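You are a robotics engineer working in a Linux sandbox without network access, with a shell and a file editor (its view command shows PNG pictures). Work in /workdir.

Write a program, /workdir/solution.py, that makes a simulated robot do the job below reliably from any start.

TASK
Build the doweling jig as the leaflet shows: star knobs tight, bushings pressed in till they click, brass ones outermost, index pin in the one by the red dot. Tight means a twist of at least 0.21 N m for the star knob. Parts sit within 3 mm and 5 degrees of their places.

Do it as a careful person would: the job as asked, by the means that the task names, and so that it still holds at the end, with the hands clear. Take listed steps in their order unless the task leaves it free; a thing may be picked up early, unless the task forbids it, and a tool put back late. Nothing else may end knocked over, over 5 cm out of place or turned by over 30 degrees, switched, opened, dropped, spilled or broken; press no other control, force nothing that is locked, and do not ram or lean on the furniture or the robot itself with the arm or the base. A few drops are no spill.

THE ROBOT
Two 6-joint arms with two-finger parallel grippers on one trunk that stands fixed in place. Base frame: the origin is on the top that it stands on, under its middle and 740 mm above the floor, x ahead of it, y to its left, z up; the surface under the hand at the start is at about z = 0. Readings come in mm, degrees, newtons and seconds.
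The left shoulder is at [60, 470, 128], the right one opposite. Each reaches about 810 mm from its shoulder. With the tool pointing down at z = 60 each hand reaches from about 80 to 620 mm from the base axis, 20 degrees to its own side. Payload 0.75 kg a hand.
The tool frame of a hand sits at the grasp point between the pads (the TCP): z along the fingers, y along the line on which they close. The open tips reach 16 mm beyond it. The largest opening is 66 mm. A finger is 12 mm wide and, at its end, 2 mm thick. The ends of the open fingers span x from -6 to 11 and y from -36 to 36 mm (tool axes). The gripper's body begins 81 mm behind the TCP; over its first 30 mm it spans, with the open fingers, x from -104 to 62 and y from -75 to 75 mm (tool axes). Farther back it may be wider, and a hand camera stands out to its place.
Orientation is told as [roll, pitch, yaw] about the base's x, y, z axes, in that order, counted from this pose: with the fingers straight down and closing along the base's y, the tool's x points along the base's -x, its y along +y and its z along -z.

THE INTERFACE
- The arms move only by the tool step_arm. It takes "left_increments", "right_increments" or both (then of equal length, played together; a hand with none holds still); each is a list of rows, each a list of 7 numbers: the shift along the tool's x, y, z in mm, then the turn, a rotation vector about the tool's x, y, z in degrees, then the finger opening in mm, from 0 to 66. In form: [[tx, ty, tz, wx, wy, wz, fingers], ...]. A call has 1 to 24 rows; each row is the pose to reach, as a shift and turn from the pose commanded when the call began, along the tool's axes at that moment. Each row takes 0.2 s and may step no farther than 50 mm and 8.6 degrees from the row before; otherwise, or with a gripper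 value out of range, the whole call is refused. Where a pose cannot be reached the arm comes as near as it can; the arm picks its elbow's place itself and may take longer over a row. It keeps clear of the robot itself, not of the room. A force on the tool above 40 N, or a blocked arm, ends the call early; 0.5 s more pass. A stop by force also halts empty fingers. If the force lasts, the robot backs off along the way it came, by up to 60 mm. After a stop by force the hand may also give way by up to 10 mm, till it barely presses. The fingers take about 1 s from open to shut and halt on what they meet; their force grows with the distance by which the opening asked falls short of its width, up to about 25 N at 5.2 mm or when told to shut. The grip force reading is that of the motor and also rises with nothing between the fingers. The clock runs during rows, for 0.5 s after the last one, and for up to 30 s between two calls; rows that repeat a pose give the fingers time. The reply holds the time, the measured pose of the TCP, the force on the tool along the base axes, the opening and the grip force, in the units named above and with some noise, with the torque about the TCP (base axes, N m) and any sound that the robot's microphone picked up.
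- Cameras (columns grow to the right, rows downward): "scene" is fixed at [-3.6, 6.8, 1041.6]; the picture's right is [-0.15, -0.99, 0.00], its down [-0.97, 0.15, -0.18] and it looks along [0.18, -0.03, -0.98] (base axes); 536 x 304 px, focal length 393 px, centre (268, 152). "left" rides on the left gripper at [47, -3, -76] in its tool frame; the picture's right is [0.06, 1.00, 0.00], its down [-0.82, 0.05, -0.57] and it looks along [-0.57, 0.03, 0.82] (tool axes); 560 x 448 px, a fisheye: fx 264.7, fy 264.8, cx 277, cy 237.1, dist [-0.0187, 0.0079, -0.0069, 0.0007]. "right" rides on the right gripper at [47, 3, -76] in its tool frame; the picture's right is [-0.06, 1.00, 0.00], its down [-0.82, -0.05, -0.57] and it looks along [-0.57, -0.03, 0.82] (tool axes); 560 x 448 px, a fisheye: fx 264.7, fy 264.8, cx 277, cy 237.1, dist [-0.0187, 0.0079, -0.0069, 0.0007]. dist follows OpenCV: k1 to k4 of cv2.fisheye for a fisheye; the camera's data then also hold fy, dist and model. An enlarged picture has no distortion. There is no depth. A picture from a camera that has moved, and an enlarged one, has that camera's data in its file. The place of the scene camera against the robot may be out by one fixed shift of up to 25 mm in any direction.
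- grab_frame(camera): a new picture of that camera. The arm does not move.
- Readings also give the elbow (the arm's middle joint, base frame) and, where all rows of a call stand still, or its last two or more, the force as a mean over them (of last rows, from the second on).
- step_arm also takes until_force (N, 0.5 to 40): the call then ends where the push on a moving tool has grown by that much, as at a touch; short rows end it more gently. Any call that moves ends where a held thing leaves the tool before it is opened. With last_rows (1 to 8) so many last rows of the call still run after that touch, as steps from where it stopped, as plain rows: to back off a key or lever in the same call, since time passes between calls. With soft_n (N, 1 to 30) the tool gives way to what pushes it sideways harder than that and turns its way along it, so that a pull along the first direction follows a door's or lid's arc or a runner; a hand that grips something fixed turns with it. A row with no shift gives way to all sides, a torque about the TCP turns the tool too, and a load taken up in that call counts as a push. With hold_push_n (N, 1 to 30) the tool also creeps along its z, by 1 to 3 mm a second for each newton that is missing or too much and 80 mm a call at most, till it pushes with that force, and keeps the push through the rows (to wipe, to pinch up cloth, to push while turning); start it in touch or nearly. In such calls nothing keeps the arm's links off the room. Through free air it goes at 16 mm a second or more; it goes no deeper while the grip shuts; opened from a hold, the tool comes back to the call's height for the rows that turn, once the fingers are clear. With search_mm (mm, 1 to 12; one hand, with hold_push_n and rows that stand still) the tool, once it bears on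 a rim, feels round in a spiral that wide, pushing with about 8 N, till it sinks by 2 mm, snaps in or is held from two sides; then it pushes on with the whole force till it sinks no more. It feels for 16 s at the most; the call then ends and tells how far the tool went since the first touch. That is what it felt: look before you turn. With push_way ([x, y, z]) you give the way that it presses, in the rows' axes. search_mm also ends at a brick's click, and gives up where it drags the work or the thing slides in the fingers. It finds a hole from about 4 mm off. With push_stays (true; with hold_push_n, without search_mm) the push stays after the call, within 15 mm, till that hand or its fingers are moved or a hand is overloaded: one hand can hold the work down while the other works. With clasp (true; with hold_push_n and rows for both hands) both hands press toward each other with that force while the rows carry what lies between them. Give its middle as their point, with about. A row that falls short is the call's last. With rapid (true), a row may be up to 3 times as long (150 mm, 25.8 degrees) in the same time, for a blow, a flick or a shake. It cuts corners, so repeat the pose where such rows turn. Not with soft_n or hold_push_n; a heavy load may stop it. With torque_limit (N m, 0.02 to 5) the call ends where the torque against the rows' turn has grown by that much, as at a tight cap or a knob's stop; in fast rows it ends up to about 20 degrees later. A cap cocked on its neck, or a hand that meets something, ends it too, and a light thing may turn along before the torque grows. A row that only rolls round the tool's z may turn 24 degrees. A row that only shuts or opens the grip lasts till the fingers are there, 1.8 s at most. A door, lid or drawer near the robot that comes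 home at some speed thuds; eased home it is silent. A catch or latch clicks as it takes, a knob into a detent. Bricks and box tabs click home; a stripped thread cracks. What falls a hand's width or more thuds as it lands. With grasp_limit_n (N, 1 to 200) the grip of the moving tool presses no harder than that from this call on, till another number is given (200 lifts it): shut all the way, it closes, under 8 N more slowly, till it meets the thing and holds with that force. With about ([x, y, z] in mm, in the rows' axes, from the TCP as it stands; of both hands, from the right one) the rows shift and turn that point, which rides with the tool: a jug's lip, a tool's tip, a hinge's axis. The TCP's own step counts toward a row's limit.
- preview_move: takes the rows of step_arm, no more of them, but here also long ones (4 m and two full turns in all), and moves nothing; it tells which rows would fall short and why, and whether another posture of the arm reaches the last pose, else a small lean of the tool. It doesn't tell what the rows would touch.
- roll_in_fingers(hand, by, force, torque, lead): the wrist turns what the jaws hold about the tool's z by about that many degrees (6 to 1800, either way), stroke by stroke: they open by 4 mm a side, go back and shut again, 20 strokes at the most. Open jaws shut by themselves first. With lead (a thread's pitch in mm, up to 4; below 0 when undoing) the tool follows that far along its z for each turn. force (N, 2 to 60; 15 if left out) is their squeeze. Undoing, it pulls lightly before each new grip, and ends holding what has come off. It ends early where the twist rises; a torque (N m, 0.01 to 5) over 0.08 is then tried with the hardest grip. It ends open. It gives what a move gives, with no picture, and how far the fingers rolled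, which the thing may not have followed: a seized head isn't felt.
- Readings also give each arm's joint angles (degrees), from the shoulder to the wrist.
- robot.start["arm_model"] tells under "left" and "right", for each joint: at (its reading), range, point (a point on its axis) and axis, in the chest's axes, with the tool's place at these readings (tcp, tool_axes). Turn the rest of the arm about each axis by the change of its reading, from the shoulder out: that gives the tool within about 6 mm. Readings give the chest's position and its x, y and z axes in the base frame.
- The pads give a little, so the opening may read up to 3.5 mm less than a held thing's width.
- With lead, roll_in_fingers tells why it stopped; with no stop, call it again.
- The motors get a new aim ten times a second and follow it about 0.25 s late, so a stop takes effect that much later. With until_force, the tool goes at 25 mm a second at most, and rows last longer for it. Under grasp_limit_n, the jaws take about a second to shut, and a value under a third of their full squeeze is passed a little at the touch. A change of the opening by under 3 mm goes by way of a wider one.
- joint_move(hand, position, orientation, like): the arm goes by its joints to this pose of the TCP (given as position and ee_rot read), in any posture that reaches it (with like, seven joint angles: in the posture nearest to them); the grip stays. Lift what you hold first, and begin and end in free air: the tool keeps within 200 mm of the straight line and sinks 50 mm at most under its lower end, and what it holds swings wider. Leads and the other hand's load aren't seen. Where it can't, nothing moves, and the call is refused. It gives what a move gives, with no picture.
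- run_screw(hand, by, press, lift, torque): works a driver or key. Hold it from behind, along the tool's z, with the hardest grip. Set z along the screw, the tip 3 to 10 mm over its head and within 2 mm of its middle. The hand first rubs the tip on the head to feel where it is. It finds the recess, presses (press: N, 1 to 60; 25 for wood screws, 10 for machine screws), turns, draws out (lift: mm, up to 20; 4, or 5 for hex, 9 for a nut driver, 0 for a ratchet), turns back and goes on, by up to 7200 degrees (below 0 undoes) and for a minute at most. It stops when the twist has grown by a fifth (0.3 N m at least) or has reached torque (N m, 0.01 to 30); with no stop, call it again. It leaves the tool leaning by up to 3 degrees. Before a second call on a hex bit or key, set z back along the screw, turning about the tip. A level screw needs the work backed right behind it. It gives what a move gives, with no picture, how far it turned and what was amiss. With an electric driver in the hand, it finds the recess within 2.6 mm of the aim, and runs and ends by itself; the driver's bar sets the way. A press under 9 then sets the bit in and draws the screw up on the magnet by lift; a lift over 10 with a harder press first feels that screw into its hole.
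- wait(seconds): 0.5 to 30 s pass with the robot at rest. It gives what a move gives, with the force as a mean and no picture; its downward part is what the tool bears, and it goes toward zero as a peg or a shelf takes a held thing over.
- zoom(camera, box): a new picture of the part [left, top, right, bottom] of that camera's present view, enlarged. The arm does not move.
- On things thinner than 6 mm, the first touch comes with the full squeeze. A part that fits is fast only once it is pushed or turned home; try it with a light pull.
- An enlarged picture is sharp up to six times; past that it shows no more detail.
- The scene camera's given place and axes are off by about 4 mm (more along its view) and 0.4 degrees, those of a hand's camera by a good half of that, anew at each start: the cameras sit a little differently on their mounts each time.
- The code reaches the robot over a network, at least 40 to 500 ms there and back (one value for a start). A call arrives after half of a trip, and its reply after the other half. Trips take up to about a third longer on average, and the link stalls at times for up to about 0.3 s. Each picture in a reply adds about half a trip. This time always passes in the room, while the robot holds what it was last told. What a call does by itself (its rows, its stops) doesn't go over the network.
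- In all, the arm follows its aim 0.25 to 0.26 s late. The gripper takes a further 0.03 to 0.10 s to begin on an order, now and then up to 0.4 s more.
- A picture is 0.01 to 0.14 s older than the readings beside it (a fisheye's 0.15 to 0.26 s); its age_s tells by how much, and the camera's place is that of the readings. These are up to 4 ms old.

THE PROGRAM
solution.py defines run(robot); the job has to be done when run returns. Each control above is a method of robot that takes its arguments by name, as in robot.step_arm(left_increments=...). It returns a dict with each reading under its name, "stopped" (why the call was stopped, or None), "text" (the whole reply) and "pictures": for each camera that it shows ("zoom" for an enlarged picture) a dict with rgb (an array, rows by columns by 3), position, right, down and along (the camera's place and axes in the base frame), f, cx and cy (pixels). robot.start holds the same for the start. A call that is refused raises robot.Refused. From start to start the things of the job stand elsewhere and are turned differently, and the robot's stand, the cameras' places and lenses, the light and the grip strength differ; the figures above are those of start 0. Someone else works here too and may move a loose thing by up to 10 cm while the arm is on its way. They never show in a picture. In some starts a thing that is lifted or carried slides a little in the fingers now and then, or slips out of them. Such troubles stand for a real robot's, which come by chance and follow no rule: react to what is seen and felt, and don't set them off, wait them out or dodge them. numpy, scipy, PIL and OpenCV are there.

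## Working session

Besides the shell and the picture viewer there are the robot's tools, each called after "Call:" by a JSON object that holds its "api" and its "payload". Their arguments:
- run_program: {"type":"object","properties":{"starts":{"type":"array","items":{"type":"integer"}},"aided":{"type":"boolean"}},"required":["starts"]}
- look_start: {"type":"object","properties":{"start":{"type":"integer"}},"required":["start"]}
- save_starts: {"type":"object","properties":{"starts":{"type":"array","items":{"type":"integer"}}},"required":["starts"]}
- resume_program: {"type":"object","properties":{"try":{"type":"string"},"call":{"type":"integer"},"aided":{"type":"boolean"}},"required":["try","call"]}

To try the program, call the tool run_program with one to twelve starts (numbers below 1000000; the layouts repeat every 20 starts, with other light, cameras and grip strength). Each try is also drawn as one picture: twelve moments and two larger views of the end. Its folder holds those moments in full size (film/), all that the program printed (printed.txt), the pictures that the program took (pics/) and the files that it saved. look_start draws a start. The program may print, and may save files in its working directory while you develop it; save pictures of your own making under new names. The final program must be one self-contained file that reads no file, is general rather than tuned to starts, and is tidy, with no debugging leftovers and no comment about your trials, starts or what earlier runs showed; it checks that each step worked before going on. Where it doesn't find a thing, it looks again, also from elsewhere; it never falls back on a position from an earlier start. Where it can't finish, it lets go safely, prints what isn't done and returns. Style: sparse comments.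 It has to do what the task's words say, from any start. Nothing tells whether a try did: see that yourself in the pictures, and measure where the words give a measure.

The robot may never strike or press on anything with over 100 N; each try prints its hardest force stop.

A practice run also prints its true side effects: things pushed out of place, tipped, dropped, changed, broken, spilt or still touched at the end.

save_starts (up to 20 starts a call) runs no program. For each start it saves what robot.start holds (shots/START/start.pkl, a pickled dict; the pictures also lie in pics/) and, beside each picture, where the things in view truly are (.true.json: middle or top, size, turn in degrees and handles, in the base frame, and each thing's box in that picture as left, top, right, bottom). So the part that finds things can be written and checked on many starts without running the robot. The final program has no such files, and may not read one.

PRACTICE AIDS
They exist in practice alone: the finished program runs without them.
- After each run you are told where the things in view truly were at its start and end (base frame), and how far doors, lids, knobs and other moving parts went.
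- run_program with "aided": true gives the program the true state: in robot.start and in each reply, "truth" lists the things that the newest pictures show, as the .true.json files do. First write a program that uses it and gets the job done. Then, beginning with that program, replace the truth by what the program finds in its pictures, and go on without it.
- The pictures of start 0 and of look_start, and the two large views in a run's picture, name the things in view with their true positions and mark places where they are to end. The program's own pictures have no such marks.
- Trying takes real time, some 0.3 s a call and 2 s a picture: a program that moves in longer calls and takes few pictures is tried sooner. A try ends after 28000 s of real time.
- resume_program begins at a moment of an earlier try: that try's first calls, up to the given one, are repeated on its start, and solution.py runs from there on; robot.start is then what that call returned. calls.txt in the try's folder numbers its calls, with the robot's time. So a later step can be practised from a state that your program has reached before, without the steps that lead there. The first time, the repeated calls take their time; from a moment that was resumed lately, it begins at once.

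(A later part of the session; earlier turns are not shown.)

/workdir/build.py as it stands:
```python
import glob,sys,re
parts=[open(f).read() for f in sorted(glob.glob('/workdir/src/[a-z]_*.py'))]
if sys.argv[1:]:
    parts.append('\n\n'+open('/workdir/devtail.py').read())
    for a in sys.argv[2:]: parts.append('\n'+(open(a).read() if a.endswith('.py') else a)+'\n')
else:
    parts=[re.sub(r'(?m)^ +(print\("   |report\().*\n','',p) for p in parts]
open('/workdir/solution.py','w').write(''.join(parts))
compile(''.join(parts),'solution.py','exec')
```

Call:
{"api": "run_program", "payload": {"starts": [220,221,223,225,226,227,228,229,230,231,232,233]}}

```text
start 220: the program ran to its end; ended at 963 s after 420 calls; force stops 0; side effects: none; picture: runs/040_start220/film.png
truly, at the start (base frame, mm): beech jig fence middle [263.0, 62.0, 26.0], turned -167.0 degrees; drilled jig plate middle [339.0, 330.0, 14.0], turned 75.0 degrees; index pin middle [330.0, -181.0, 24.0], turned 144.0 degrees; thick washer middle [190.0, 255.0, 24.0], turned -90.0 degrees; thick washer middle [190.0, 205.0, 24.0], turned -90.0 degrees; brass drill bushing middle [239.0, -205.0, 35.0], turned -89.0 degrees; steel drill bushing middle [187.0, -205.0, 35.0], turned -89.0 degrees; steel drill bushing middle [189.0, -355.0, 35.0], turned -89.0 degrees; steel drill bushing middle [240.0, -255.0, 35.0], turned -89.0 degrees; steel drill bushing middle [189.0, -305.0, 35.0], turned -89.0 degrees; brass drill bushing middle [188.0, -255.0, 35.0], turned -89.0 degrees; star knob middle [91.0, -52.0, 12.0], turned 47.0 degrees; star knob middle [7.0, -277.0, 12.0], turned -88.0 degrees; leaflet middle [540.0, 86.0, 133.0], turned -97.0 degrees; bushing block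 middle [214.0, -280.0, 18.0], turned -89.0 degrees
truly, at the end (base frame, mm): beech jig fence middle [234.0, -71.0, 26.0], turned 18.0 degrees; drilled jig plate middle [237.0, -81.0, 36.0], turned 18.0 degrees; index pin middle [166.0, -121.0, 44.0], turned -134.0 degrees; thick washer middle [131.0, -104.0, 44.0], turned -107.0 degrees; thick washer middle [337.0, -37.0, 44.0], turned -96.0 degrees; brass drill bushing middle [166.0, -122.0, 41.0], turned -33.0 degrees; steel drill bushing middle [196.0, -112.0, 41.0], turned -94.0 degrees; steel drill bushing middle [257.0, -92.0, 41.0], turned -72.0 degrees; steel drill bushing middle [288.0, -82.0, 41.0], turned -72.0 degrees; steel drill bushing middle [227.0, -102.0, 41.0], turned -72.0 degrees; brass drill bushing middle [318.0, -72.0, 41.0], turned -97.0 degrees; star knob middle [131.0, -104.0, 58.0], turned 46.0 degrees; star knob middle [336.0, -37.0, 58.0], turned 84.0 degrees; bushing block middle [216.0, -280.0, 18.0], turned -89.0 degrees; small primed panel middle [339.0, 700.0, 78.0], turned -90.0 degrees; small primed panel middle [270.0, 700.0, 78.0], turned -90.0 degrees
#207 Trying again: the star knob has slid in the fingers.
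#419 The jig is built.
#420 sim 963 s real 1192 s cpu 53 s

start 221: the program ran to its end; ended at 877 s after 441 calls; force stops 0; side effects: none; picture: runs/040_start221/film.png
truly, at the start (base frame, mm): beech jig fence middle [224.0, 8.0, 26.0], turned -134.0 degrees; drilled jig plate middle [245.0, 460.0, 13.0], turned -87.0 degrees; index pin middle [348.0, -311.0, 29.0], turned -109.0 degrees; thick washer middle [140.0, 305.0, 24.0], turned -90.0 degrees; thick washer middle [140.0, 255.0, 24.0], turned -90.0 degrees; brass drill bushing middle [381.0, -217.0, 35.0], turned -109.0 degrees; steel drill bushing middle [332.0, -200.0, 35.0], turned -109.0 degrees; steel drill bushing middle [282.0, -341.0, 35.0], turned -109.0 degrees; steel drill bushing middle [365.0, -264.0, 35.0], turned -109.0 degrees; steel drill bushing middle [299.0, -294.0, 35.0], turned -109.0 degrees; brass drill bushing middle [316.0, -247.0, 35.0], turned -109.0 degrees; star knob middle [194.0, -163.0, 12.0], turned -126.0 degrees; star knob middle [57.0, -155.0, 12.0], turned -31.0 degrees; leaflet middle [488.0, 97.0, 133.0], turned -97.0 degrees; bushing block middle [332.0, -279.0, 18.0], turned -109.0 degrees
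truly, at the end (base frame, mm): beech jig fence middle [214.0, -45.0, 26.0], turned -162.0 degrees; drilled jig plate middle [217.0, -55.0, 36.0], turned 18.0 degrees; index pin middle [146.0, -95.0, 44.0], turned 1.0 degrees; thick washer middle [111.0, -78.0, 44.0], turned -116.0 degrees; thick washer middle [317.0, -12.0, 44.0], turned -93.0 degrees; brass drill bushing middle [146.0, -95.0, 41.0], turned -35.0 degrees; steel drill bushing middle [268.0, -56.0, 41.0], turned -94.0 degrees; steel drill bushing middle [207.0, -76.0, 41.0], turned -57.0 degrees; steel drill bushing middle [237.0, -66.0, 41.0], turned -96.0 degrees; steel drill bushing middle [176.0, -85.0, 41.0], turned -77.0 degrees; brass drill bushing middle [298.0, -46.0, 41.0], turned -91.0 degrees; star knob middle [317.0, -12.0, 58.0], turned 88.0 degrees; star knob middle [111.0, -77.0, 58.0], turned 33.0 degrees; bushing block middle [332.0, -279.0, 18.0], turned -109.0 degrees; small primed panel middle [289.0, 750.0, 78.0], turned -90.0 degrees; leaflet middle [488.0, 97.0, 133.0], turned -97.0 degrees
#408 Trying again: the brass bushing did not go in.
#440 The jig is built.
#441 sim 877 s real 1132 s cpu 48 s

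start 223: the program ran to its end; ended at 951 s after 417 calls; force stops 0; side effects: none; picture: runs/040_start223/film.png
truly, at the start (base frame, mm): beech jig fence middle [365.0, -60.0, 26.0], turned -118.0 degrees; drilled jig plate middle [215.0, 305.0, 13.0], turned 168.0 degrees; index pin middle [408.0, -249.0, 24.0], turned -15.0 degrees; thick washer middle [240.0, 205.0, 24.0], turned -90.0 degrees; thick washer middle [240.0, 155.0, 24.0], turned -90.0 degrees; brass drill bushing middle [304.0, -296.0, 35.0], turned -83.0 degrees; steel drill bushing middle [253.0, -303.0, 35.0], turned -83.0 degrees; steel drill bushing middle [272.0, -452.0, 35.0], turned -83.0 degrees; steel drill bushing middle [311.0, -346.0, 35.0], turned -83.0 degrees; steel drill bushing middle [266.0, -402.0, 35.0], turned -83.0 degrees; brass drill bushing middle [259.0, -353.0, 35.0], turned -83.0 degrees; star knob middle [197.0, -183.0, 12.0], turned -149.0 degrees; star knob middle [113.0, -275.0, 12.0], turned 84.0 degrees; small primed panel middle [389.0, 650.0, 78.0], turned -90.0 degrees; small primed panel middle [320.0, 650.0, 78.0], turned -90.0 degrees; bushing block middle [288.0, -374.0, 18.0], turned -83.0 degrees
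truly, at the end (base frame, mm): beech jig fence middle [249.0, -50.0, 26.0], turned -163.0 degrees; drilled jig plate middle [252.0, -60.0, 36.0], turned 17.0 degrees; index pin middle [180.0, -99.0, 44.0], turned 71.0 degrees; thick washer middle [146.0, -81.0, 44.0], turned 167.0 degrees; thick washer middle [352.0, -18.0, 44.0], turned -82.0 degrees; brass drill bushing middle [180.0, -99.0, 41.0], turned -97.0 degrees; steel drill bushing middle [241.0, -81.0, 41.0], turned -54.0 degrees; steel drill bushing middle [272.0, -71.0, 41.0], turned -29.0 degrees; steel drill bushing middle [302.0, -62.0, 41.0], turned -47.0 degrees; steel drill bushing middle [210.0, -90.0, 41.0], turned -48.0 degrees; brass drill bushing middle [333.0, -53.0, 41.0], turned -55.0 degrees; star knob middle [352.0, -18.0, 58.0], turned 84.0 degrees; star knob middle [146.0, -81.0, 58.0], turned -16.0 degrees; bushing block middle [289.0, -375.0, 18.0], turned -83.0 degrees; small primed panel middle [320.0, 650.0, 78.0], turned -90.0 degrees; small primed panel middle [389.0, 650.0, 78.0], turned -90.0 degrees
#197 Trying again: the star knob is not where it was.
#416 The jig is built.
#417 sim 951 s real 1147 s cpu 58 s

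start 225: the program ran to its end; ended at 1199 s after 500 calls; force stops 0; side effects: none; picture: runs/040_start225/film.png
truly, at the start (base frame, mm): beech jig fence middle [231.0, 58.0, 26.0], turned -124.0 degrees; drilled jig plate middle [230.0, 376.0, 16.0], turned 75.0 degrees; index pin middle [321.0, -201.0, 24.0], turned -150.0 degrees; thick washer middle [140.0, 305.0, 24.0], turned -90.0 degrees; thick washer middle [140.0, 255.0, 24.0], turned -90.0 degrees; brass drill bushing middle [243.0, -171.0, 35.0], turned -93.0 degrees; steel drill bushing middle [191.0, -169.0, 35.0], turned -93.0 degrees; steel drill bushing middle [183.0, -318.0, 35.0], turned -93.0 degrees; steel drill bushing middle [240.0, -221.0, 35.0], turned -93.0 degrees; steel drill bushing middle [186.0, -269.0, 35.0], turned -93.0 degrees; brass drill bushing middle [188.0, -219.0, 35.0], turned -93.0 degrees; star knob middle [104.0, -121.0, 12.0], turned 19.0 degrees; star knob middle [3.0, -192.0, 12.0], turned 54.0 degrees; leaflet middle [457.0, 87.0, 133.0], turned -95.0 degrees; bushing block middle [213.0, -245.0, 18.0], turned -93.0 degrees
truly, at the end (base frame, mm): beech jig fence middle [203.0, 13.0, 26.0], turned -33.0 degrees; drilled jig plate middle [198.0, 4.0, 36.0], turned -32.0 degrees; index pin middle [121.0, 32.0, 44.0], turned -58.0 degrees; thick washer middle [112.0, 71.0, 44.0], turned -111.0 degrees; thick washer middle [295.0, -45.0, 44.0], turned 138.0 degrees; brass drill bushing middle [121.0, 33.0, 41.0], turned -70.0 degrees; steel drill bushing middle [176.0, -2.0, 41.0], turned -84.0 degrees; steel drill bushing middle [149.0, 15.0, 41.0], turned -70.0 degrees; steel drill bushing middle [230.0, -36.0, 41.0], turned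 -85.0 degrees; steel drill bushing middle [203.0, -19.0, 41.0], turned -87.0 degrees; brass drill bushing middle [257.0, -53.0, 41.0], turned -117.0 degrees; star knob middle [294.0, -45.0, 58.0], turned -151.0 degrees; star knob middle [112.0, 71.0, 58.0], turned -156.0 degrees; bushing block middle [213.0, -244.0, 18.0], turned -93.0 degrees; small primed panel middle [289.0, 750.0, 78.0], turned -90.0 degrees; leaflet middle [457.0, 87.0, 133.0], turned -95.0 degrees
#232 Trying again: the star knob has slid in the fingers.
#256 Trying again: the star knob has slid in the fingers.
#499 The jig is built.
#500 sim 1198 s real 1464 s cpu 59 s

start 226: the program ran to its end; ended at 904 s after 445 calls; force stops 0; side effects: none; picture: runs/040_start226/film.png
truly, at the start (base frame, mm): beech jig fence middle [344.0, -104.0, 26.0], turned -81.0 degrees; drilled jig plate middle [206.0, 289.0, 12.0], turned -18.0 degrees; index pin middle [347.0, -276.0, 24.0], turned 69.0 degrees; thick washer middle [190.0, 155.0, 24.0], turned -90.0 degrees; thick washer middle [190.0, 105.0, 24.0], turned -90.0 degrees; brass drill bushing middle [287.0, -337.0, 35.0], turned -87.0 degrees; steel drill bushing middle [235.0, -339.0, 35.0], turned -87.0 degrees; steel drill bushing middle [243.0, -489.0, 35.0], turned -87.0 degrees; steel drill bushing middle [290.0, -387.0, 35.0], turned -87.0 degrees; steel drill bushing middle [240.0, -439.0, 35.0], turned -87.0 degrees; brass drill bushing middle [238.0, -389.0, 35.0], turned -87.0 degrees; star knob middle [48.0, -179.0, 12.0], turned 96.0 degrees; star knob middle [101.0, -347.0, 12.0], turned 28.0 degrees; leaflet middle [518.0, -75.0, 133.0], turned -89.0 degrees; bushing block middle [265.0,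 -413.0, 18.0], turned -87.0 degrees
truly, at the end (base frame, mm): beech jig fence middle [207.0, -36.0, 26.0], turned -159.0 degrees; drilled jig plate middle [211.0, -47.0, 36.0], turned 21.0 degrees; index pin middle [142.0, -90.0, 44.0], turned -171.0 degrees; thick washer middle [106.0, -74.0, 44.0], turned -108.0 degrees; thick washer middle [307.0, 3.0, 44.0], turned -78.0 degrees; brass drill bushing middle [142.0, -91.0, 41.0], turned -92.0 degrees; steel drill bushing middle [201.0, -68.0, 41.0], turned -46.0 degrees; steel drill bushing middle [231.0, -57.0, 41.0], turned -4.0 degrees; steel drill bushing middle [261.0, -45.0, 41.0], turned -48.0 degrees; steel drill bushing middle [172.0, -79.0, 41.0], turned -33.0 degrees; brass drill bushing middle [291.0, -34.0, 41.0], turned -47.0 degrees; star knob middle [308.0, 2.0, 58.0], turned -85.0 degrees; star knob middle [106.0, -75.0, 58.0], turned 142.0 degrees; bushing block middle [267.0, -414.0, 18.0], turned -87.0 degrees; small primed panel middle [270.0, 600.0, 78.0], turned -90.0 degrees; small primed panel middle [340.0, 600.0, 78.0], turned -90.0 degrees
#132 Trying again: the star knob is not where it was.
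#444 The jig is built.
#445 sim 904 s real 1130 s cpu 52 s

start 227: the program ran to its end; ended at 881 s after 439 calls; force stops 0; side effects: none; picture: runs/040_start227/film.png
truly, at the start (base frame, mm): beech jig fence middle [132.0, -13.0, 26.0], turned -84.0 degrees; drilled jig plate middle [415.0, 400.0, 6.0], turned 70.0 degrees; index pin middle [415.0, -256.0, 24.0], turned -116.0 degrees; thick washer middle [190.0, 305.0, 24.0], turned -90.0 degrees; thick washer middle [190.0, 255.0, 24.0], turned -90.0 degrees; brass drill bushing middle [296.0, -185.0, 35.0], turned -90.0 degrees; steel drill bushing middle [244.0, -185.0, 35.0], turned -90.0 degrees; steel drill bushing middle [244.0, -335.0, 35.0], turned -90.0 degrees; steel drill bushing middle [296.0, -235.0, 35.0], turned -90.0 degrees; steel drill bushing middle [244.0, -285.0, 35.0], turned -90.0 degrees; brass drill bushing middle [244.0, -235.0, 35.0], turned -90.0 degrees; star knob middle [150.0, -199.0, 12.0], turned -127.0 degrees; star knob middle [5.0, -241.0, 12.0], turned 137.0 degrees; leaflet middle [458.0, -8.0, 133.0], turned -96.0 degrees; bushing block middle [270.0, -260.0, 18.0], turned -90.0 degrees
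truly, at the end (base frame, mm): beech jig fence middle [202.0, -43.0, 26.0], turned -151.0 degrees; drilled jig plate middle [208.0, -52.0, 36.0], turned 29.0 degrees; index pin middle [146.0, -105.0, 44.0], turned 10.0 degrees; thick washer middle [108.0, -95.0, 44.0], turned -112.0 degrees; thick washer middle [297.0, 10.0, 44.0], turned -86.0 degrees; brass drill bushing middle [146.0, -106.0, 41.0], turned -25.0 degrees; steel drill bushing middle [174.0, -90.0, 41.0], turned -86.0 degrees; steel drill bushing middle [230.0, -59.0, 41.0], turned -38.0 degrees; steel drill bushing middle [258.0, -44.0, 41.0], turned -98.0 degrees; steel drill bushing middle [202.0, -75.0, 41.0], turned -61.0 degrees; brass drill bushing middle [286.0, -28.0, 41.0], turned -99.0 degrees; star knob middle [297.0, 9.0, 58.0], turned 92.0 degrees; star knob middle [108.0, -95.0, 58.0], turned -159.0 degrees; bushing block middle [272.0, -260.0, 18.0], turned -90.0 degrees; small primed panel middle [339.0, 750.0, 78.0], turned -90.0 degrees; small primed panel middle [270.0, 750.0, 78.0], turned -90.0 degrees
#208 Trying again: the star knob has slid in the fingers.
#438 The jig is built.
#439 sim 881 s real 1108 s cpu 56 s

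start 228: the program ran to its end; ended at 765 s after 394 calls; force stops 0; side effects: none; picture: runs/040_start228/film.png
truly, at the start (base frame, mm): beech jig fence middle [351.0, -80.0, 26.0], turned 81.0 degrees; drilled jig plate middle [164.0, 208.0, 11.0], turned 163.0 degrees; index pin middle [381.0, -414.0, 29.0], turned -84.0 degrees; thick washer middle [240.0, 105.0, 24.0], turned -90.0 degrees; thick washer middle [240.0, 55.0, 24.0], turned -90.0 degrees; brass drill bushing middle [371.0, -315.0, 35.0], turned -84.0 degrees; steel drill bushing middle [319.0, -320.0, 35.0], turned -84.0 degrees; steel drill bushing middle [335.0, -469.0, 35.0], turned -84.0 degrees; steel drill bushing middle [376.0, -365.0, 35.0], turned -84.0 degrees; steel drill bushing middle [330.0, -420.0, 35.0], turned -84.0 degrees; brass drill bushing middle [324.0, -370.0, 35.0], turned -84.0 degrees; star knob middle [225.0, -254.0, 12.0], turned -7.0 degrees; star knob middle [204.0, -509.0, 12.0], turned -55.0 degrees; small primed panel middle [389.0, 550.0, 78.0], turned -90.0 degrees; small primed panel middle [320.0, 550.0, 78.0], turned -90.0 degrees; leaflet middle [618.0, 620.0, 133.0], turned -90.0 degrees
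truly, at the end (base frame, mm): beech jig fence middle [219.0, -52.0, 26.0], turned 19.0 degrees; drilled jig plate middle [223.0, -63.0, 36.0], turned 19.0 degrees; index pin middle [152.0, -104.0, 44.0], turned 17.0 degrees; thick washer middle [117.0, -88.0, 44.0], turned -114.0 degrees; thick washer middle [321.0, -17.0, 44.0], turned -85.0 degrees; brass drill bushing middle [152.0, -104.0, 41.0], turned 18.0 degrees; steel drill bushing middle [213.0, -84.0, 41.0], turned -54.0 degrees; steel drill bushing middle [243.0, -73.0, 41.0], turned -4.0 degrees; steel drill bushing middle [273.0, -63.0, 41.0], turned -42.0 degrees; steel drill bushing middle [183.0, -94.0, 41.0], turned 30.0 degrees; brass drill bushing middle [304.0, -52.0, 41.0], turned -45.0 degrees; star knob middle [321.0, -17.0, 58.0], turned -148.0 degrees; star knob middle [117.0, -87.0, 58.0], turned -66.0 degrees; small primed panel middle [320.0, 550.0, 78.0], turned -90.0 degrees; bushing block middle [353.0, -392.0, 18.0], turned -84.0 degrees; small primed panel middle [389.0, 550.0, 78.0], turned -90.0 degrees
#393 The jig is built.
#394 sim 765 s real 994 s cpu 46 s

start 229: the program ran to its end; ended at 866 s after 436 calls; force stops 0; side effects: none; picture: runs/040_start229/film.png
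truly, at the start (base frame, mm): beech jig fence middle [309.0, -6.0, 26.0], turned 117.0 degrees; drilled jig plate middle [311.0, 420.0, 12.0], turned -11.0 degrees; index pin middle [398.0, -273.0, 29.0], turned -86.0 degrees; thick washer middle [190.0, 305.0, 24.0], turned -90.0 degrees; thick washer middle [190.0, 255.0, 24.0], turned -90.0 degrees; brass drill bushing middle [391.0, -173.0, 35.0], turned -86.0 degrees; steel drill bushing middle [340.0, -177.0, 35.0], turned -86.0 degrees; steel drill bushing middle [350.0, -327.0, 35.0], turned -86.0 degrees; steel drill bushing middle [395.0, -223.0, 35.0], turned -86.0 degrees; steel drill bushing middle [347.0, -277.0, 35.0], turned -86.0 degrees; brass drill bushing middle [343.0, -227.0, 35.0], turned -86.0 degrees; star knob middle [181.0, -64.0, 12.0], turned -101.0 degrees; star knob middle [84.0, -204.0, 12.0], turned 21.0 degrees; leaflet middle [518.0, 97.0, 133.0], turned -89.0 degrees; bushing block middle [371.0, -250.0, 18.0], turned -86.0 degrees
truly, at the end (base frame, mm): beech jig fence middle [258.0, 25.0, 26.0], turned 152.0 degrees; drilled jig plate middle [253.0, 15.0, 36.0], turned -28.0 degrees; index pin middle [174.0, 38.0, 44.0], turned -37.0 degrees; thick washer middle [162.0, 76.0, 44.0], turned -104.0 degrees; thick washer middle [353.0, -25.0, 44.0], turned -156.0 degrees; brass drill bushing middle [174.0, 38.0, 41.0], turned -103.0 degrees; steel drill bushing middle [259.0, -7.0, 41.0], turned -72.0 degrees; steel drill bushing middle [203.0, 23.0, 41.0], turned -34.0 degrees; steel drill bushing middle [288.0, -21.0, 41.0], turned -49.0 degrees; steel drill bushing middle [231.0, 8.0, 41.0], turned -49.0 degrees; brass drill bushing middle [316.0, -36.0, 41.0], turned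 -66.0 degrees; star knob middle [162.0, 76.0, 58.0], turned 127.0 degrees; star knob middle [353.0, -25.0, 58.0], turned -159.0 degrees; bushing block middle [371.0, -250.0, 18.0], turned -86.0 degrees; small primed panel middle [270.0, 750.0, 78.0], turned -90.0 degrees; leaflet middle [518.0, 97.0, 133.0], turned -89.0 degrees
#58 Trying again: the plate is not where it was.
#163 Trying again: the fingers have slipped on the star knob.
#170 Trying again: the star knob lies otherwise than it seemed.
#244 Trying again: the fingers have slipped on the star knob.
#251 Trying again: the star knob lies otherwise than it seemed.
#435 The jig is built.
#436 sim 866 s real 1110 s cpu 51 s

start 230: the program ran to its end; ended at 977 s after 423 calls; force stops 0; side effects: none; picture: runs/040_start230/film.png
truly, at the start (base frame, mm): beech jig fence middle [323.0, 127.0, 26.0], turned -89.0 degrees; drilled jig plate middle [211.0, 274.0, 16.0], turned -90.0 degrees; index pin middle [414.0, -318.0, 24.0], turned 146.0 degrees; thick washer middle [140.0, 255.0, 24.0], turned -90.0 degrees; thick washer middle [140.0, 205.0, 24.0], turned -90.0 degrees; brass drill bushing middle [234.0, -152.0, 35.0], turned -63.0 degrees; steel drill bushing middle [188.0, -176.0, 35.0], turned -63.0 degrees; steel drill bushing middle [256.0, -309.0, 35.0], turned -63.0 degrees; steel drill bushing middle [257.0, -196.0, 35.0], turned -63.0 degrees; steel drill bushing middle [234.0, -265.0, 35.0], turned -63.0 degrees; brass drill bushing middle [211.0, -220.0, 35.0], turned -63.0 degrees; star knob middle [54.0, -155.0, 12.0], turned -175.0 degrees; star knob middle [96.0, -251.0, 12.0], turned -13.0 degrees; leaflet middle [475.0, 102.0, 133.0], turned -92.0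 degrees; bushing block middle [245.0, -230.0, 18.0], turned -63.0 degrees
truly, at the end (base frame, mm): beech jig fence middle [211.0, -53.0, 26.0], turned -161.0 degrees; drilled jig plate middle [214.0, -64.0, 36.0], turned 18.0 degrees; index pin middle [144.0, -105.0, 44.0], turned -115.0 degrees; thick washer middle [109.0, -87.0, 44.0], turned -109.0 degrees; thick washer middle [313.0, -18.0, 44.0], turned -95.0 degrees; brass drill bushing middle [144.0, -104.0, 41.0], turned -10.0 degrees; steel drill bushing middle [204.0, -84.0, 41.0], turned -71.0 degrees; steel drill bushing middle [235.0, -74.0, 41.0], turned -43.0 degrees; steel drill bushing middle [265.0, -64.0, 41.0], turned -53.0 degrees; steel drill bushing middle [174.0, -94.0, 41.0], turned -31.0 degrees; brass drill bushing middle [295.0, -54.0, 41.0], turned -52.0 degrees; star knob middle [108.0, -87.0, 58.0], turned -89.0 degrees; star knob middle [313.0, -19.0, 58.0], turned -149.0 degrees; bushing block middle [245.0, -231.0, 18.0], turned -63.0 degrees; small primed panel middle [290.0, 700.0, 78.0], turned -90.0 degrees; small primed panel middle [220.0, 700.0, 78.0], turned -90.0 degrees
#422 The jig is built.
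#423 sim 976 s real 1211 s cpu 52 s

start 231: the program ran to its end; ended at 877 s after 419 calls; force stops 0; side effects: none; picture: runs/040_start231/film.png
truly, at the start (base frame, mm): beech jig fence middle [298.0, 149.0, 26.0], turned -179.0 degrees; drilled jig plate middle [319.0, 326.0, 16.0], turned -89.0 degrees; index pin middle [410.0, -148.0, 24.0], turned 26.0 degrees; thick washer middle [240.0, 305.0, 24.0], turned -90.0 degrees; thick washer middle [240.0, 255.0, 24.0], turned -90.0 degrees; brass drill bushing middle [343.0, -158.0, 35.0], turned -87.0 degrees; steel drill bushing middle [291.0, -161.0, 35.0], turned -87.0 degrees; steel drill bushing middle [299.0, -311.0, 35.0], turned -87.0 degrees; steel drill bushing middle [345.0, -208.0, 35.0], turned -87.0 degrees; steel drill bushing middle [296.0, -261.0, 35.0], turned -87.0 degrees; brass drill bushing middle [293.0, -211.0, 35.0], turned -87.0 degrees; star knob middle [185.0, -51.0, 12.0], turned -146.0 degrees; star knob middle [122.0, -124.0, 12.0], turned 168.0 degrees; bushing block middle [321.0, -234.0, 18.0], turned -87.0 degrees; leaflet middle [583.0, 135.0, 133.0], turned -80.0 degrees
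truly, at the end (base frame, mm): beech jig fence middle [247.0, 24.0, 26.0], turned 160.0 degrees; drilled jig plate middle [244.0, 14.0, 36.0], turned -20.0 degrees; index pin middle [163.0, 26.0, 44.0], turned 59.0 degrees; thick washer middle [146.0, 60.0, 44.0], turned -124.0 degrees; thick washer middle [349.0, -12.0, 44.0], turned -76.0 degrees; brass drill bushing middle [163.0, 26.0, 41.0], turned -40.0 degrees; steel drill bushing middle [223.0, 4.0, 41.0], turned -65.0 degrees; steel drill bushing middle [253.0, -7.0, 41.0], turned -45.0 degrees; steel drill bushing middle [283.0, -18.0, 41.0], turned -65.0 degrees; steel drill bushing middle [193.0, 15.0, 41.0], turned -65.0 degrees; brass drill bushing middle [314.0, -29.0, 41.0], turned -79.0 degrees; star knob middle [349.0, -13.0, 58.0], turned 91.0 degrees; star knob middle [146.0, 61.0, 58.0], turned 55.0 degrees; bushing block middle [320.0, -234.0, 18.0], turned -87.0 degrees; leaflet middle [583.0, 135.0, 133.0], turned -80.0 degrees
#207 Trying again: the star knob has slid in the fingers.
#418 The jig is built.
#419 sim 877 s real 1115 s cpu 51 s

start 232: the program ran to its end; ended at 936 s after 410 calls; force stops 0; side effects: none; picture: runs/040_start232/film.png
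truly, at the start (base frame, mm): beech jig fence middle [246.0, 57.0, 26.0], turned -87.0 degrees; drilled jig plate middle [357.0, 307.0, 16.0], turned -86.0 degrees; index pin middle [407.0, -295.0, 24.0], turned 108.0 degrees; thick washer middle [240.0, 305.0, 24.0], turned -90.0 degrees; thick washer middle [240.0, 255.0, 24.0], turned -90.0 degrees; brass drill bushing middle [323.0, -181.0, 35.0], turned -81.0 degrees; steel drill bushing middle [272.0, -189.0, 35.0], turned -81.0 degrees; steel drill bushing middle [294.0, -337.0, 35.0], turned -81.0 degrees; steel drill bushing middle [331.0, -231.0, 35.0], turned -81.0 degrees; steel drill bushing middle [287.0, -288.0, 35.0], turned -81.0 degrees; brass drill bushing middle [279.0, -238.0, 35.0], turned -81.0 degrees; star knob middle [202.0, -248.0, 12.0], turned 129.0 degrees; star knob middle [127.0, -293.0, 12.0], turned 125.0 degrees; leaflet middle [578.0, 45.0, 133.0], turned -101.0 degrees; bushing block middle [309.0, -259.0, 18.0], turned -81.0 degrees
truly, at the end (base frame, mm): beech jig fence middle [252.0, -46.0, 26.0], turned -160.0 degrees; drilled jig plate middle [255.0, -55.0, 36.0], turned 20.0 degrees; index pin middle [186.0, -99.0, 44.0], turned -178.0 degrees; thick washer middle [150.0, -83.0, 44.0], turned 156.0 degrees; thick washer middle [353.0, -8.0, 44.0], turned 176.0 degrees; brass drill bushing middle [186.0, -98.0, 41.0], turned -10.0 degrees; steel drill bushing middle [276.0, -65.0, 41.0], turned -115.0 degrees; steel drill bushing middle [216.0, -87.0, 41.0], turned -44.0 degrees; steel drill bushing middle [306.0, -54.0, 41.0], turned -51.0 degrees; steel drill bushing middle [246.0, -76.0, 41.0], turned -51.0 degrees; brass drill bushing middle [336.0, -43.0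, 41.0], turned -71.0 degrees; star knob middle [353.0, -8.0, 58.0], turned 29.0 degrees; star knob middle [150.0, -83.0, 58.0], turned -7.0 degrees; bushing block middle [308.0, -259.0, 18.0], turned -82.0 degrees; small primed panel middle [320.0, 750.0, 78.0], turned -90.0 degrees; small primed panel middle [389.0, 750.0, 78.0], turned -90.0 degrees
#350 Trying again: the brass bushing did not go in.
#356 Trying again: the brass bushing has slid in the fingers.
#409 The jig is built.
#410 sim 935 s real 1134 s cpu 56 s

start 233: the program ran to its end; ended at 863 s after 409 calls; force stops 0; side effects: none; picture: runs/040_start233/film.png
truly, at the start (base frame, mm): beech jig fence middle [145.0, -3.0, 26.0], turned -98.0 degrees; drilled jig plate middle [254.0, 283.0, 16.0], turned 73.0 degrees; index pin middle [301.0, -276.0, 29.0], turned -98.0 degrees; thick washer middle [140.0, 205.0, 24.0], turned -90.0 degrees; thick washer middle [140.0, 155.0, 24.0], turned -90.0 degrees; brass drill bushing middle [314.0, -177.0, 35.0], turned -98.0 degrees; steel drill bushing middle [263.0, -170.0, 35.0], turned -98.0 degrees; steel drill bushing middle [243.0, -319.0, 35.0], turned -98.0 degrees; steel drill bushing middle [307.0, -226.0, 35.0], turned -98.0 degrees; steel drill bushing middle [249.0, -269.0, 35.0], turned -98.0 degrees; brass drill bushing middle [256.0, -220.0, 35.0], turned -98.0 degrees; star knob middle [64.0, -197.0, 12.0], turned -82.0 degrees; star knob middle [172.0, -236.0, 12.0], turned -6.0 degrees; bushing block middle [278.0, -248.0, 18.0], turned -98.0 degrees; small primed panel middle [289.0, 650.0, 78.0], turned -90.0 degrees; small primed panel middle [220.0, 650.0, 78.0], turned -90.0 degrees
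truly, at the end (base frame, mm): beech jig fence middle [219.0, -45.0, 26.0], turned -161.0 degrees; drilled jig plate middle [223.0, -56.0, 36.0], turned 19.0 degrees; index pin middle [152.0, -97.0, 44.0], turned -10.0 degrees; thick washer middle [117.0, -80.0, 44.0], turned -107.0 degrees; thick washer middle [321.0, -11.0, 44.0], turned -90.0 degrees; brass drill bushing middle [152.0, -97.0, 41.0], turned -30.0 degrees; steel drill bushing middle [182.0, -87.0, 41.0], turned -73.0 degrees; steel drill bushing middle [243.0, -66.0, 41.0], turned -72.0 degrees; steel drill bushing middle [273.0, -56.0, 41.0], turned -91.0 degrees; steel drill bushing middle [213.0, -77.0, 41.0], turned -88.0 degrees; brass drill bushing middle [304.0, -46.0, 41.0], turned -90.0 degrees; star knob middle [116.0, -80.0, 58.0], turned 97.0 degrees; star knob middle [321.0, -11.0, 58.0], turned -148.0 degrees; bushing block middle [278.0, -247.0, 18.0], turned -98.0 degrees; small primed panel middle [289.0, 650.0, 78.0], turned -90.0 degrees; small primed panel middle [220.0, 650.0, 78.0], turned -90.0 degrees
#408 The jig is built.
#409 sim 863 s real 1110 s cpu 48 s
```

```bash
cd /workdir; grep -h -E "overlook cost|cross room|fell short" runs/040_*/detail.txt | head -30; grep -h -c "click 1" runs/040_*/detail.txt | xargs; grep -h "tight after" runs/040_*/detail.txt | awk '{print $3}' | xargs; grep -h -o "heard: .*" runs/040_*/detail.txt | sort | uniq -c; for s in 040_start220 040_start227 040_start231 039_start214 039_start222; do echo == $s; grep -B6 -A3 "star knob has slid" runs/$s/detail.txt | cut -c1-150; done
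```

```text
   cross room 15.360893795749455 -0.1160592905177964 17.224597891029816
6 6 6 6 6 6 6 6 6 6 6 6
1720 1720 1717 1717 1719 1721 1718 1718 1715 1719 1719 1724 1714 1713 1745 1778 1717 1717 1714 1781 1716 1712 1718 1710
     72 heard: snap
== 040_start220
  #192 match plate ok  q0.83 n221 s2 b30 / q0.80 n221 s1 b26 [-2.7 -0.7 -0.2]
 == step 6 fit_knob call 192 t 452
  #194 match star knob ok  q0.57 n264 s2 b61 / q0.55 n264 s1 b57 [ 0.3  0.1 -0.2]
  #201 match star knob ok  q0.85 n247 s2 b70 / q0.85 n247 s0 b70 [ 0.4 -0.   0.3] grip [-0.1  0.1 -1.8] tilt 1.6
  #205 match plate ok  q0.80 n251 s5 b39 / q0.82 n250 s1 b40 [ 1.1 -0.8  0.1]
  #207 match star knob ok  q0.32 n231 s16 b26 / q0.74 n238 s1 b63 [-0.4 -0.5 -1.8] grip [-0.8 -0.1  0.1] tilt 5.0
Trying again: the star knob has slid in the fingers.
  #212 match star knob ok  q0.79 n241 s0 b66 / q0.77 n242 s0 b65 [-0.  0. -0.] grip [-0.8 -0.1  0.1] tilt 5.0
  #217 match star knob ok  q0.84 n238 s3 b85 / q0.84 n238 s3 b85 [-0.1 -0.1 -0.8]
  #219 match star knob ok  q0.83 n247 s1 b90 / q0.83 n247 s0 b90 [ 0.2 -0.2  0.1]
== 040_start227
  #196 match plate ok  q0.87 n281 s3 b77 / q0.88 n281 s2 b78 [ 2.6 -0.7  0.4]
 == step 6 fit_knob call 196 t 410
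  #198 match star knob ok  q0.72 n253 s14 b86 / q0.76 n254 s18 b92 [-0.1  0.4 -0.2]
  #204 match star knob ok  q0.87 n241 s3 b72 / q0.89 n241 s1 b73 [1.2 0.7 0.5] grip [ 0.3 -0.3 -0.5] tilt 1.5
  #206 match plate ok  q0.88 n203 s2 b68 / q0.88 n203 s1 b68 [-0.5 -0.6  0.1]
  #208 match star knob ok  q0.39 n209 s5 b30 / q0.80 n208 s3 b58 [-0.1  1.  -3.2] grip [-0.6 -0.1  2.8] tilt 5.4
Trying again: the star knob has slid in the fingers.
  #212 match star knob ok  q0.83 n243 s0 b70 / q0.83 n242 s0 b69 [-0.   0.   0.1] grip [-0.6 -0.1  2.7] tilt 5.4
  #217 match star knob ok  q0.83 n242 s1 b87 / q0.83 n242 s1 b87 [-0.   0.1 -0.2]
  #219 match star knob ok  q0.79 n253 s2 b84 / q0.78 n253 s1 b82 [ 0.1 -0.4 -0.1]
== 040_start231
  #199 match plate ok  q0.82 n329 s2 b60 / q0.83 n329 s1 b61 [ 0.5  0.1 -0.1]
  #201 match star knob ok  q0.84 n222 s0 b63 / q0.84 n222 s0 b63 [0. 0. 0.] grip [ 0.5 -0.1 -0.4] tilt 1.8
  #201 match plate ok  q0.57 n180 s1 b23 [-0.  -0.1  0.1]
  #205 aimed [-0.6  2.1 10. ] [ 0.6  1.  -0.2] F [-0.4 -8.3 -2.6] w 28.7
  #206 dipped [-0.3  1.   1.9] [ 0.4  0.3 -0.3] F [-1.9 -8.7  8.8] w 28.7
  #207 match star knob ok  q0.39 n239 s11 b33 / q0.84 n240 s2 b66 [-0.1 -0.4 -1.8] grip [0.2 0.1 1.5] tilt 4.0
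Trying again: the star knob has slid in the fingers.
  #212 match star knob ok  q0.75 n238 s0 b63 / q0.74 n238 s0 b60 [ 0.   0.1 -0. ] grip [0.1 0.1 1.5] tilt 4.0
  #217 match star knob ok  q0.73 n245 s4 b72 / q0.73 n245 s4 b71 [ 0.5  0.1 -0.8]
  #219 match star knob ok  q0.73 n255 s2 b72 / q0.73 n255 s1 b72 [-0.3  0.2 -0.1]
== 039_start214
   height -0.4
 == step 5 fit_knob call 134 t 312
  #137 match star knob ok  q0.70 n256 s2 b74 / q0.70 n256 s1 b74 [0.2 0.6 0.1]
  #143 match star knob ok  q0.86 n239 s0 b67 / q0.86 n239 s0 b67 [-0.4  0.5  0.1] grip [ 1.  -0.1  0.9] tilt 0.0
  #146 match plate ok  q0.72 n167 s3 b41 / q0.72 n167 s1 b41 [0.6 1.3 0.3]
  #148 match star knob ok  q0.37 n221 s1 b30 / q0.88 n218 s2 b66 [-0.6 -0.5 -2.7] grip [0.1 0.1 3.6] tilt 4.5
Trying again: the star knob has slid in the fingers.
  #152 match star knob ok  q0.75 n235 s0 b62 / q0.74 n235 s0 b62 [-0.   0.1 -0. ] grip [0.  0.1 3.6] tilt 4.5
  #157 match star knob ok  q0.74 n233 s1 b80 / q0.71 n235 s1 b80 [-0.2  0.1  0.4]
  #159 match star knob ok  q0.68 n246 s2 b75 / q0.65 n246 s2 b75 [ 0.1 -0.2  0.4]
== 039_start222
  #207 match plate ok  q0.88 n93 s5 b20 / q0.88 n93 s1 b20 [-2.3 -1.3  0.1]
 == step 6 fit_knob call 207 t 417
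  #210 match star knob ok  q0.73 n256 s9 b82 / q0.73 n256 s9 b81 [-0.1 -0.   0.4]
  #217 match star knob ok  q0.94 n243 s2 b75 [-1.  -0.6  0.9] grip [-0.3  0.3 -1.1] tilt 0.5
  #220 match plate ok  q0.94 n263 s6 b52 [ 0.3 -0.2  0.2]
  #222 match star knob ok  q0.25 n225 s3 b23 / q0.84 n233 s3 b66 [-0.7 -0.9 -3. ] grip [-1.5  0.2  1.9] tilt 6.9
Trying again: the star knob has slid in the fingers.
  #227 match star knob ok  q0.77 n246 s0 b66 / q0.76 n246 s0 b66 [ 0.   0.  -0.1] grip [-1.6  0.2  2. ] tilt 7.0
  #232 match star knob ok  q0.81 n229 s2 b77 / q0.80 n231 s2 b77 [-0.2 -0.3 -0.2]
  #234 match star knob ok  q0.86 n244 s2 b94 / q0.85 n244 s1 b94 [ 0.3 -0.2 -0.1]
```

```bash
cd /workdir; sed -n '/step 5 /,/step 7 /p' runs/040_start229/detail.txt | grep -v trial | cut -c1-170 | head -90
```

```text
 == step 5 fit_knob call 132 t 253
  #135 match star knob ok  q0.62 n256 s2 b66 / q0.77 n253 s31 b81 [ 0.   0.  -0.1]
  #141 match star knob ok  q0.76 n243 s2 b63 / q0.75 n243 s0 b63 [-0.8  0.5  0.3] grip [ 0.2 -0.1 -0.6] tilt 1.4
  #143 match plate ok  q0.81 n176 s5 b40 / q0.81 n175 s1 b39 [0.5 1.3 0.5]
  #145 match star knob ok  q0.74 n226 s0 b60 / q0.74 n226 s0 b60 [-0.1 -0.1  0.1] grip [ 0.  -0.  -0.7] tilt 1.4
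  #145 match plate ok  q0.64 n306 s6 b66 [ 0.5 -0.2  0.8]
  #147 aimed [0.8 0.6 9.3] [0.  0.7 0.1] F [-5.5 -7.8 -2.1] w 28.5
  #148 dipped [ 0.3  0.2 -2.5] [-0.4 -0.2 -0. ] F [-5.3 -9.2  6.1] w 28.5
  #149 match star knob ok  q0.80 n248 s1 b67 / q0.79 n248 s0 b66 [-0. -0.  0.] grip [-0.  -0.1 -0.7] tilt 1.1
   pull 4.8 rose 0.88 stayed 0.75
   pull 4.8 rose 0.94 stayed 0.80
   stroke 316 [343.4 -10.   69.5] twist 0.03 [-4.9 -8.6  5.6]
   regrip [343.9  -9.6  69.6] rise 5.0 29.1 idle 0.02 [4.1 5.6 0.1]
   stroke 614 [343.   -9.7  67.8] twist 0.04 [-1.1 -1.8  0. ]
   regrip [343.2  -8.7  71.3] rise 5.7 28.5 idle 0.06 [ 8.4 12.7  1. ]
  #163 step_arm STOP: stopped in row 11 (right hand): the held thing left the tool; the commanded pose is now the measured one
   stroke 830 [336.5  -5.9  71.5] twist 0.02 [-4.7 -8.9  0.1]
Trying again: the fingers have slipped on the star knob.
  #169 match plate ok  q0.90 n185 s10 b35 [ 7.2  0.1 -0.7]
  #170 match star knob ok  q0.31 n276 s4 b38 / q0.79 n279 s6 b96 [ 0.8 -0.5 -1.4]
Trying again: the star knob lies otherwise than it seemed.
  #174 match plate ok  q0.81 n290 s3 b76 / q0.82 n284 s5 b75 [-0.3  0.7  0.7]
  #175 match star knob ok  q0.77 n262 s2 b78 / q0.78 n262 s2 b80 [ 0.2 -0.2 -0.2]
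   stroke 1005 [350.7  -9.8  68.7] twist 0.07 [-2.  -2.3  0.6]
   regrip [350.8 -11.2  67.2] rise 3.5 29.4 idle 0.02 [ 5.2  7.2 -0.2]
   stroke 1304 [350.5 -10.5  67.3] twist 0.04 [ 7.8 13.2  0.3]
   regrip [351.2 -10.7  69.5] rise 3.8 29.4 idle 0.01 [11.9 19.2  1.5]
   stroke 1603 [350.1 -11.   69.7] twist 0.04 [-6.1 -9.8  0.5]
   regrip [351.3 -10.2  71.7] rise 0.4 29.4 idle 0.03 [ 0.1  0.9 -0.4]
   stroke 1638 [351.5 -11.3  71.9] twist 0.03 [ -6.8 -10.5   0.4]
  #190 step_arm STOP: stopped in row 18 (right hand): the torque grew by the amount asked; the commanded pose is now the measured one
   stroke 1722 [349.7 -12.2  71.3] twist 0.11 [ -9.3 -14.4   0.1]
   step 0.11 [ -9.9 -15.8  13.1] [349.8 -11.8  71.3]
   step 0.17 [-1.8 -1.2 18.1] [349.7 -12.   71.2]
   step 0.17 [ -9.6 -15.3  13.5] [349.7 -11.8  71.2]
   step 0.14 [ 2.2  2.2 21.4] [349.8 -11.5  71.2]
   step 0.17 [ 5.   5.9 21.1] [350.1 -11.2  71. ]
   step 0.27 [ -8.  -14.6  15.5] [350.1 -11.1  71. ]
   step 0.26 [ -9.7 -14.3  15.4] [350.1 -11.   71. ]
   step 0.27 [ 4.2  7.8 22. ] [350.1 -10.9  71. ]
   step 0.31 [ 4.4  6.4 22.5] [350.1 -10.8  70.9]
   step 0.36 [ -6.6 -11.2  15.7] [350.  -10.7  71. ]
   tight after 1745
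  #206 match plate ok  q0.88 n203 s0 b47 [-0.1  0.5  0. ]
 == step 6 fit_knob call 206 t 414
  #209 match star knob ok  q0.69 n252 s6 b69 / q0.68 n254 s5 b69 [ 0.5  0.1 -0.8]
  #215 match star knob ok  q0.90 n241 s1 b74 [-0.5 -0.2 -0. ] grip [-0.8  0.  -2.4] tilt 1.3
  #218 match plate ok  q0.92 n248 s2 b74 [ 0.1 -1.   0.2]
  #220 match star knob ok  q0.94 n210 s0 b69 [-0. -0. -0.] grip [-0.8 -0.  -2.3] tilt 1.3
  #220 match plate ok  q0.83 n69 s2 b22 [ 0.  -0.3  0.1]
  #220 aimed [ 0.6 -0.9  6.5] [ 0.4  0.4 -0.2] F [ 0.6 -2.   5.7] w 28.5
  #221 dipped [ 0.4  0.7 -1.1] [-0.1 -0.9 -0.2] F [-1.5 12.9  4.4] w 28.5
  #222 match star knob ok  q0.86 n241 s1 b71 / q0.86 n241 s0 b70 [-0.   0.1 -0. ] grip [-0.9  0.  -2.3] tilt 1.4
   pull 7.4 rose 0.93 stayed 0.45
   pull 7.4 rose 0.96 stayed 0.52
   stroke 315 [150.7  64.8  71.1] twist 0.04 [-2.5  6.7  3.3]
   regrip [150.5  64.7  72.1] rise 3.3 29.1 idle 0.02 [ 0.4 -1.8 -0.1]
   stroke 614 [151.6  65.2  72.1] twist 0.06 [-0.2 -1.6 -0.5]
   regrip [151.   64.6  72.7] rise 1.3 29.1 idle 0.05 [ 0.  -2.  -0.1]
   stroke 912 [152.3  65.1  72.8] twist 0.03 [ 1.4 -4.6  0.9]
   regrip [150.6  64.4  73.7] rise -0.4 29.4 idle 0.02 [-0.1 -2.7  0.5]
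   stroke 1211 [153.7  64.9  74. ] twist 0.05 [ 0.7 -0.3  0.2]
   regrip [149.4  63.7  74.1] rise -2.7 29.4 idle 0.04 [-1.9  7.3 -0.3]
   stroke 1510 [152.9  64.2  73.7] twist 0.06 [-0.1 -1.3  0.1]
   regrip [148.7  63.2  73.4] rise -3.4 27.6 idle 0.02 [-1.   3.2  0.2]
  #244 step_arm STOP: stopped in row 4 (left hand): the held thing left the tool; the commanded pose is now the measured one
   stroke 1541 [147.7  63.9  73.5] twist 0.01 [-0.3 -0.2 -0.9]
Trying again: the fingers have slipped on the star knob.
  #250 match plate ok  q0.31 n190 s4 b17 / q0.57 n188 s8 b26 [0.2 7.4 0.1]
  #251 match star knob ok  q0.27 n232 s7 b29 / q0.69 n198 s13 b54 [11.9 -5.8 -2.8]
Trying again: the star knob lies otherwise than it seemed.
  #255 match plate ok  q0.94 n155 s1 b48 [-0.9 -0.7  0.2]
  #256 match star knob ok  q0.74 n247 s1 b70 / q0.73 n247 s1 b68 [ 0.2 -0.2 -0.1]
   stroke 1638 [166.9  77.4  69.6] twist 0.06 [ 0.1 -1.6 -0.1]
   stroke 1689 [166.9  77.4  69.3] twist 0.05 [ 0.3 -1.  16.1]
   regrip [166.6  77.   69.8] rise 0.8 28.5 idle 0.01 [ 0.4 -3.7  0. ]
  #267 step_arm STOP: stopped in row 16 (left hand): the torque grew by the amount asked; the commanded pose is now the measured one
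   stroke 1763 [166.4  77.4  69.4] twist 0.16 [ 0.5  0.  -0.8]
   step 0.09 [ 1.5 -4.7 16.2] [166.4  77.5  69.4]
   step 0.14 [ 1.2 -6.7 18.3] [166.5  77.5  69.3]
   step 0.21 [-0.9  3.7 12.8] [166.5  77.6  69.3]
   step 0.24 [-1.6  5.9 14.9] [166.5  77.6  69.3]
   step 0.27 [-2.3  4.5 15.6] [166.5  77.6  69.3]
   step 0.27 [-1.3  3.4 15.9] [166.4  77.5  69.4]
   step 0.40 [-1.5  4.  14.5] [166.5  77.5  69.4]
   tight after 1778
  #279 match plate ok  q0.94 n223 s1 b94 [0.1 0.3 0.3]
 == step 7 fit_bushing call 279 t 578
```

```bash
cd /workdir; cp -r src src_040; grep -n -B2 -A2 -E '^ +(print\("   |report\()' src/*.py | grep -v "^--" | cut -c1-190 | grep -E "print|report" | wc -l; python build.py; awk 'length>130{print FILENAME": "FNR": "length}' solution.py; grep -n "#" solution.py | grep -v "# ----"; grep -c '"""' solution.py; python -m pyflakes solution.py 2>&1 | head
```

```text
19
solution.py: 977: 133
solution.py: 1534: 134
221:# A part's frame sits in the middle of its top face (the fence's: of its wood).
349:# The leaflet leans back from its frame, which sits in the middle of its front edge.
497:        # The few points on a bar's ends count as much as the many on its sides.
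546:            # The seventh unknown is how far glare moves all edges toward their dark side.
1320:# The plate on its rests, on the bench, leaning on a thing or on top of one: height, rolls, spread.
117
python3.13: No module named pyflakes
```

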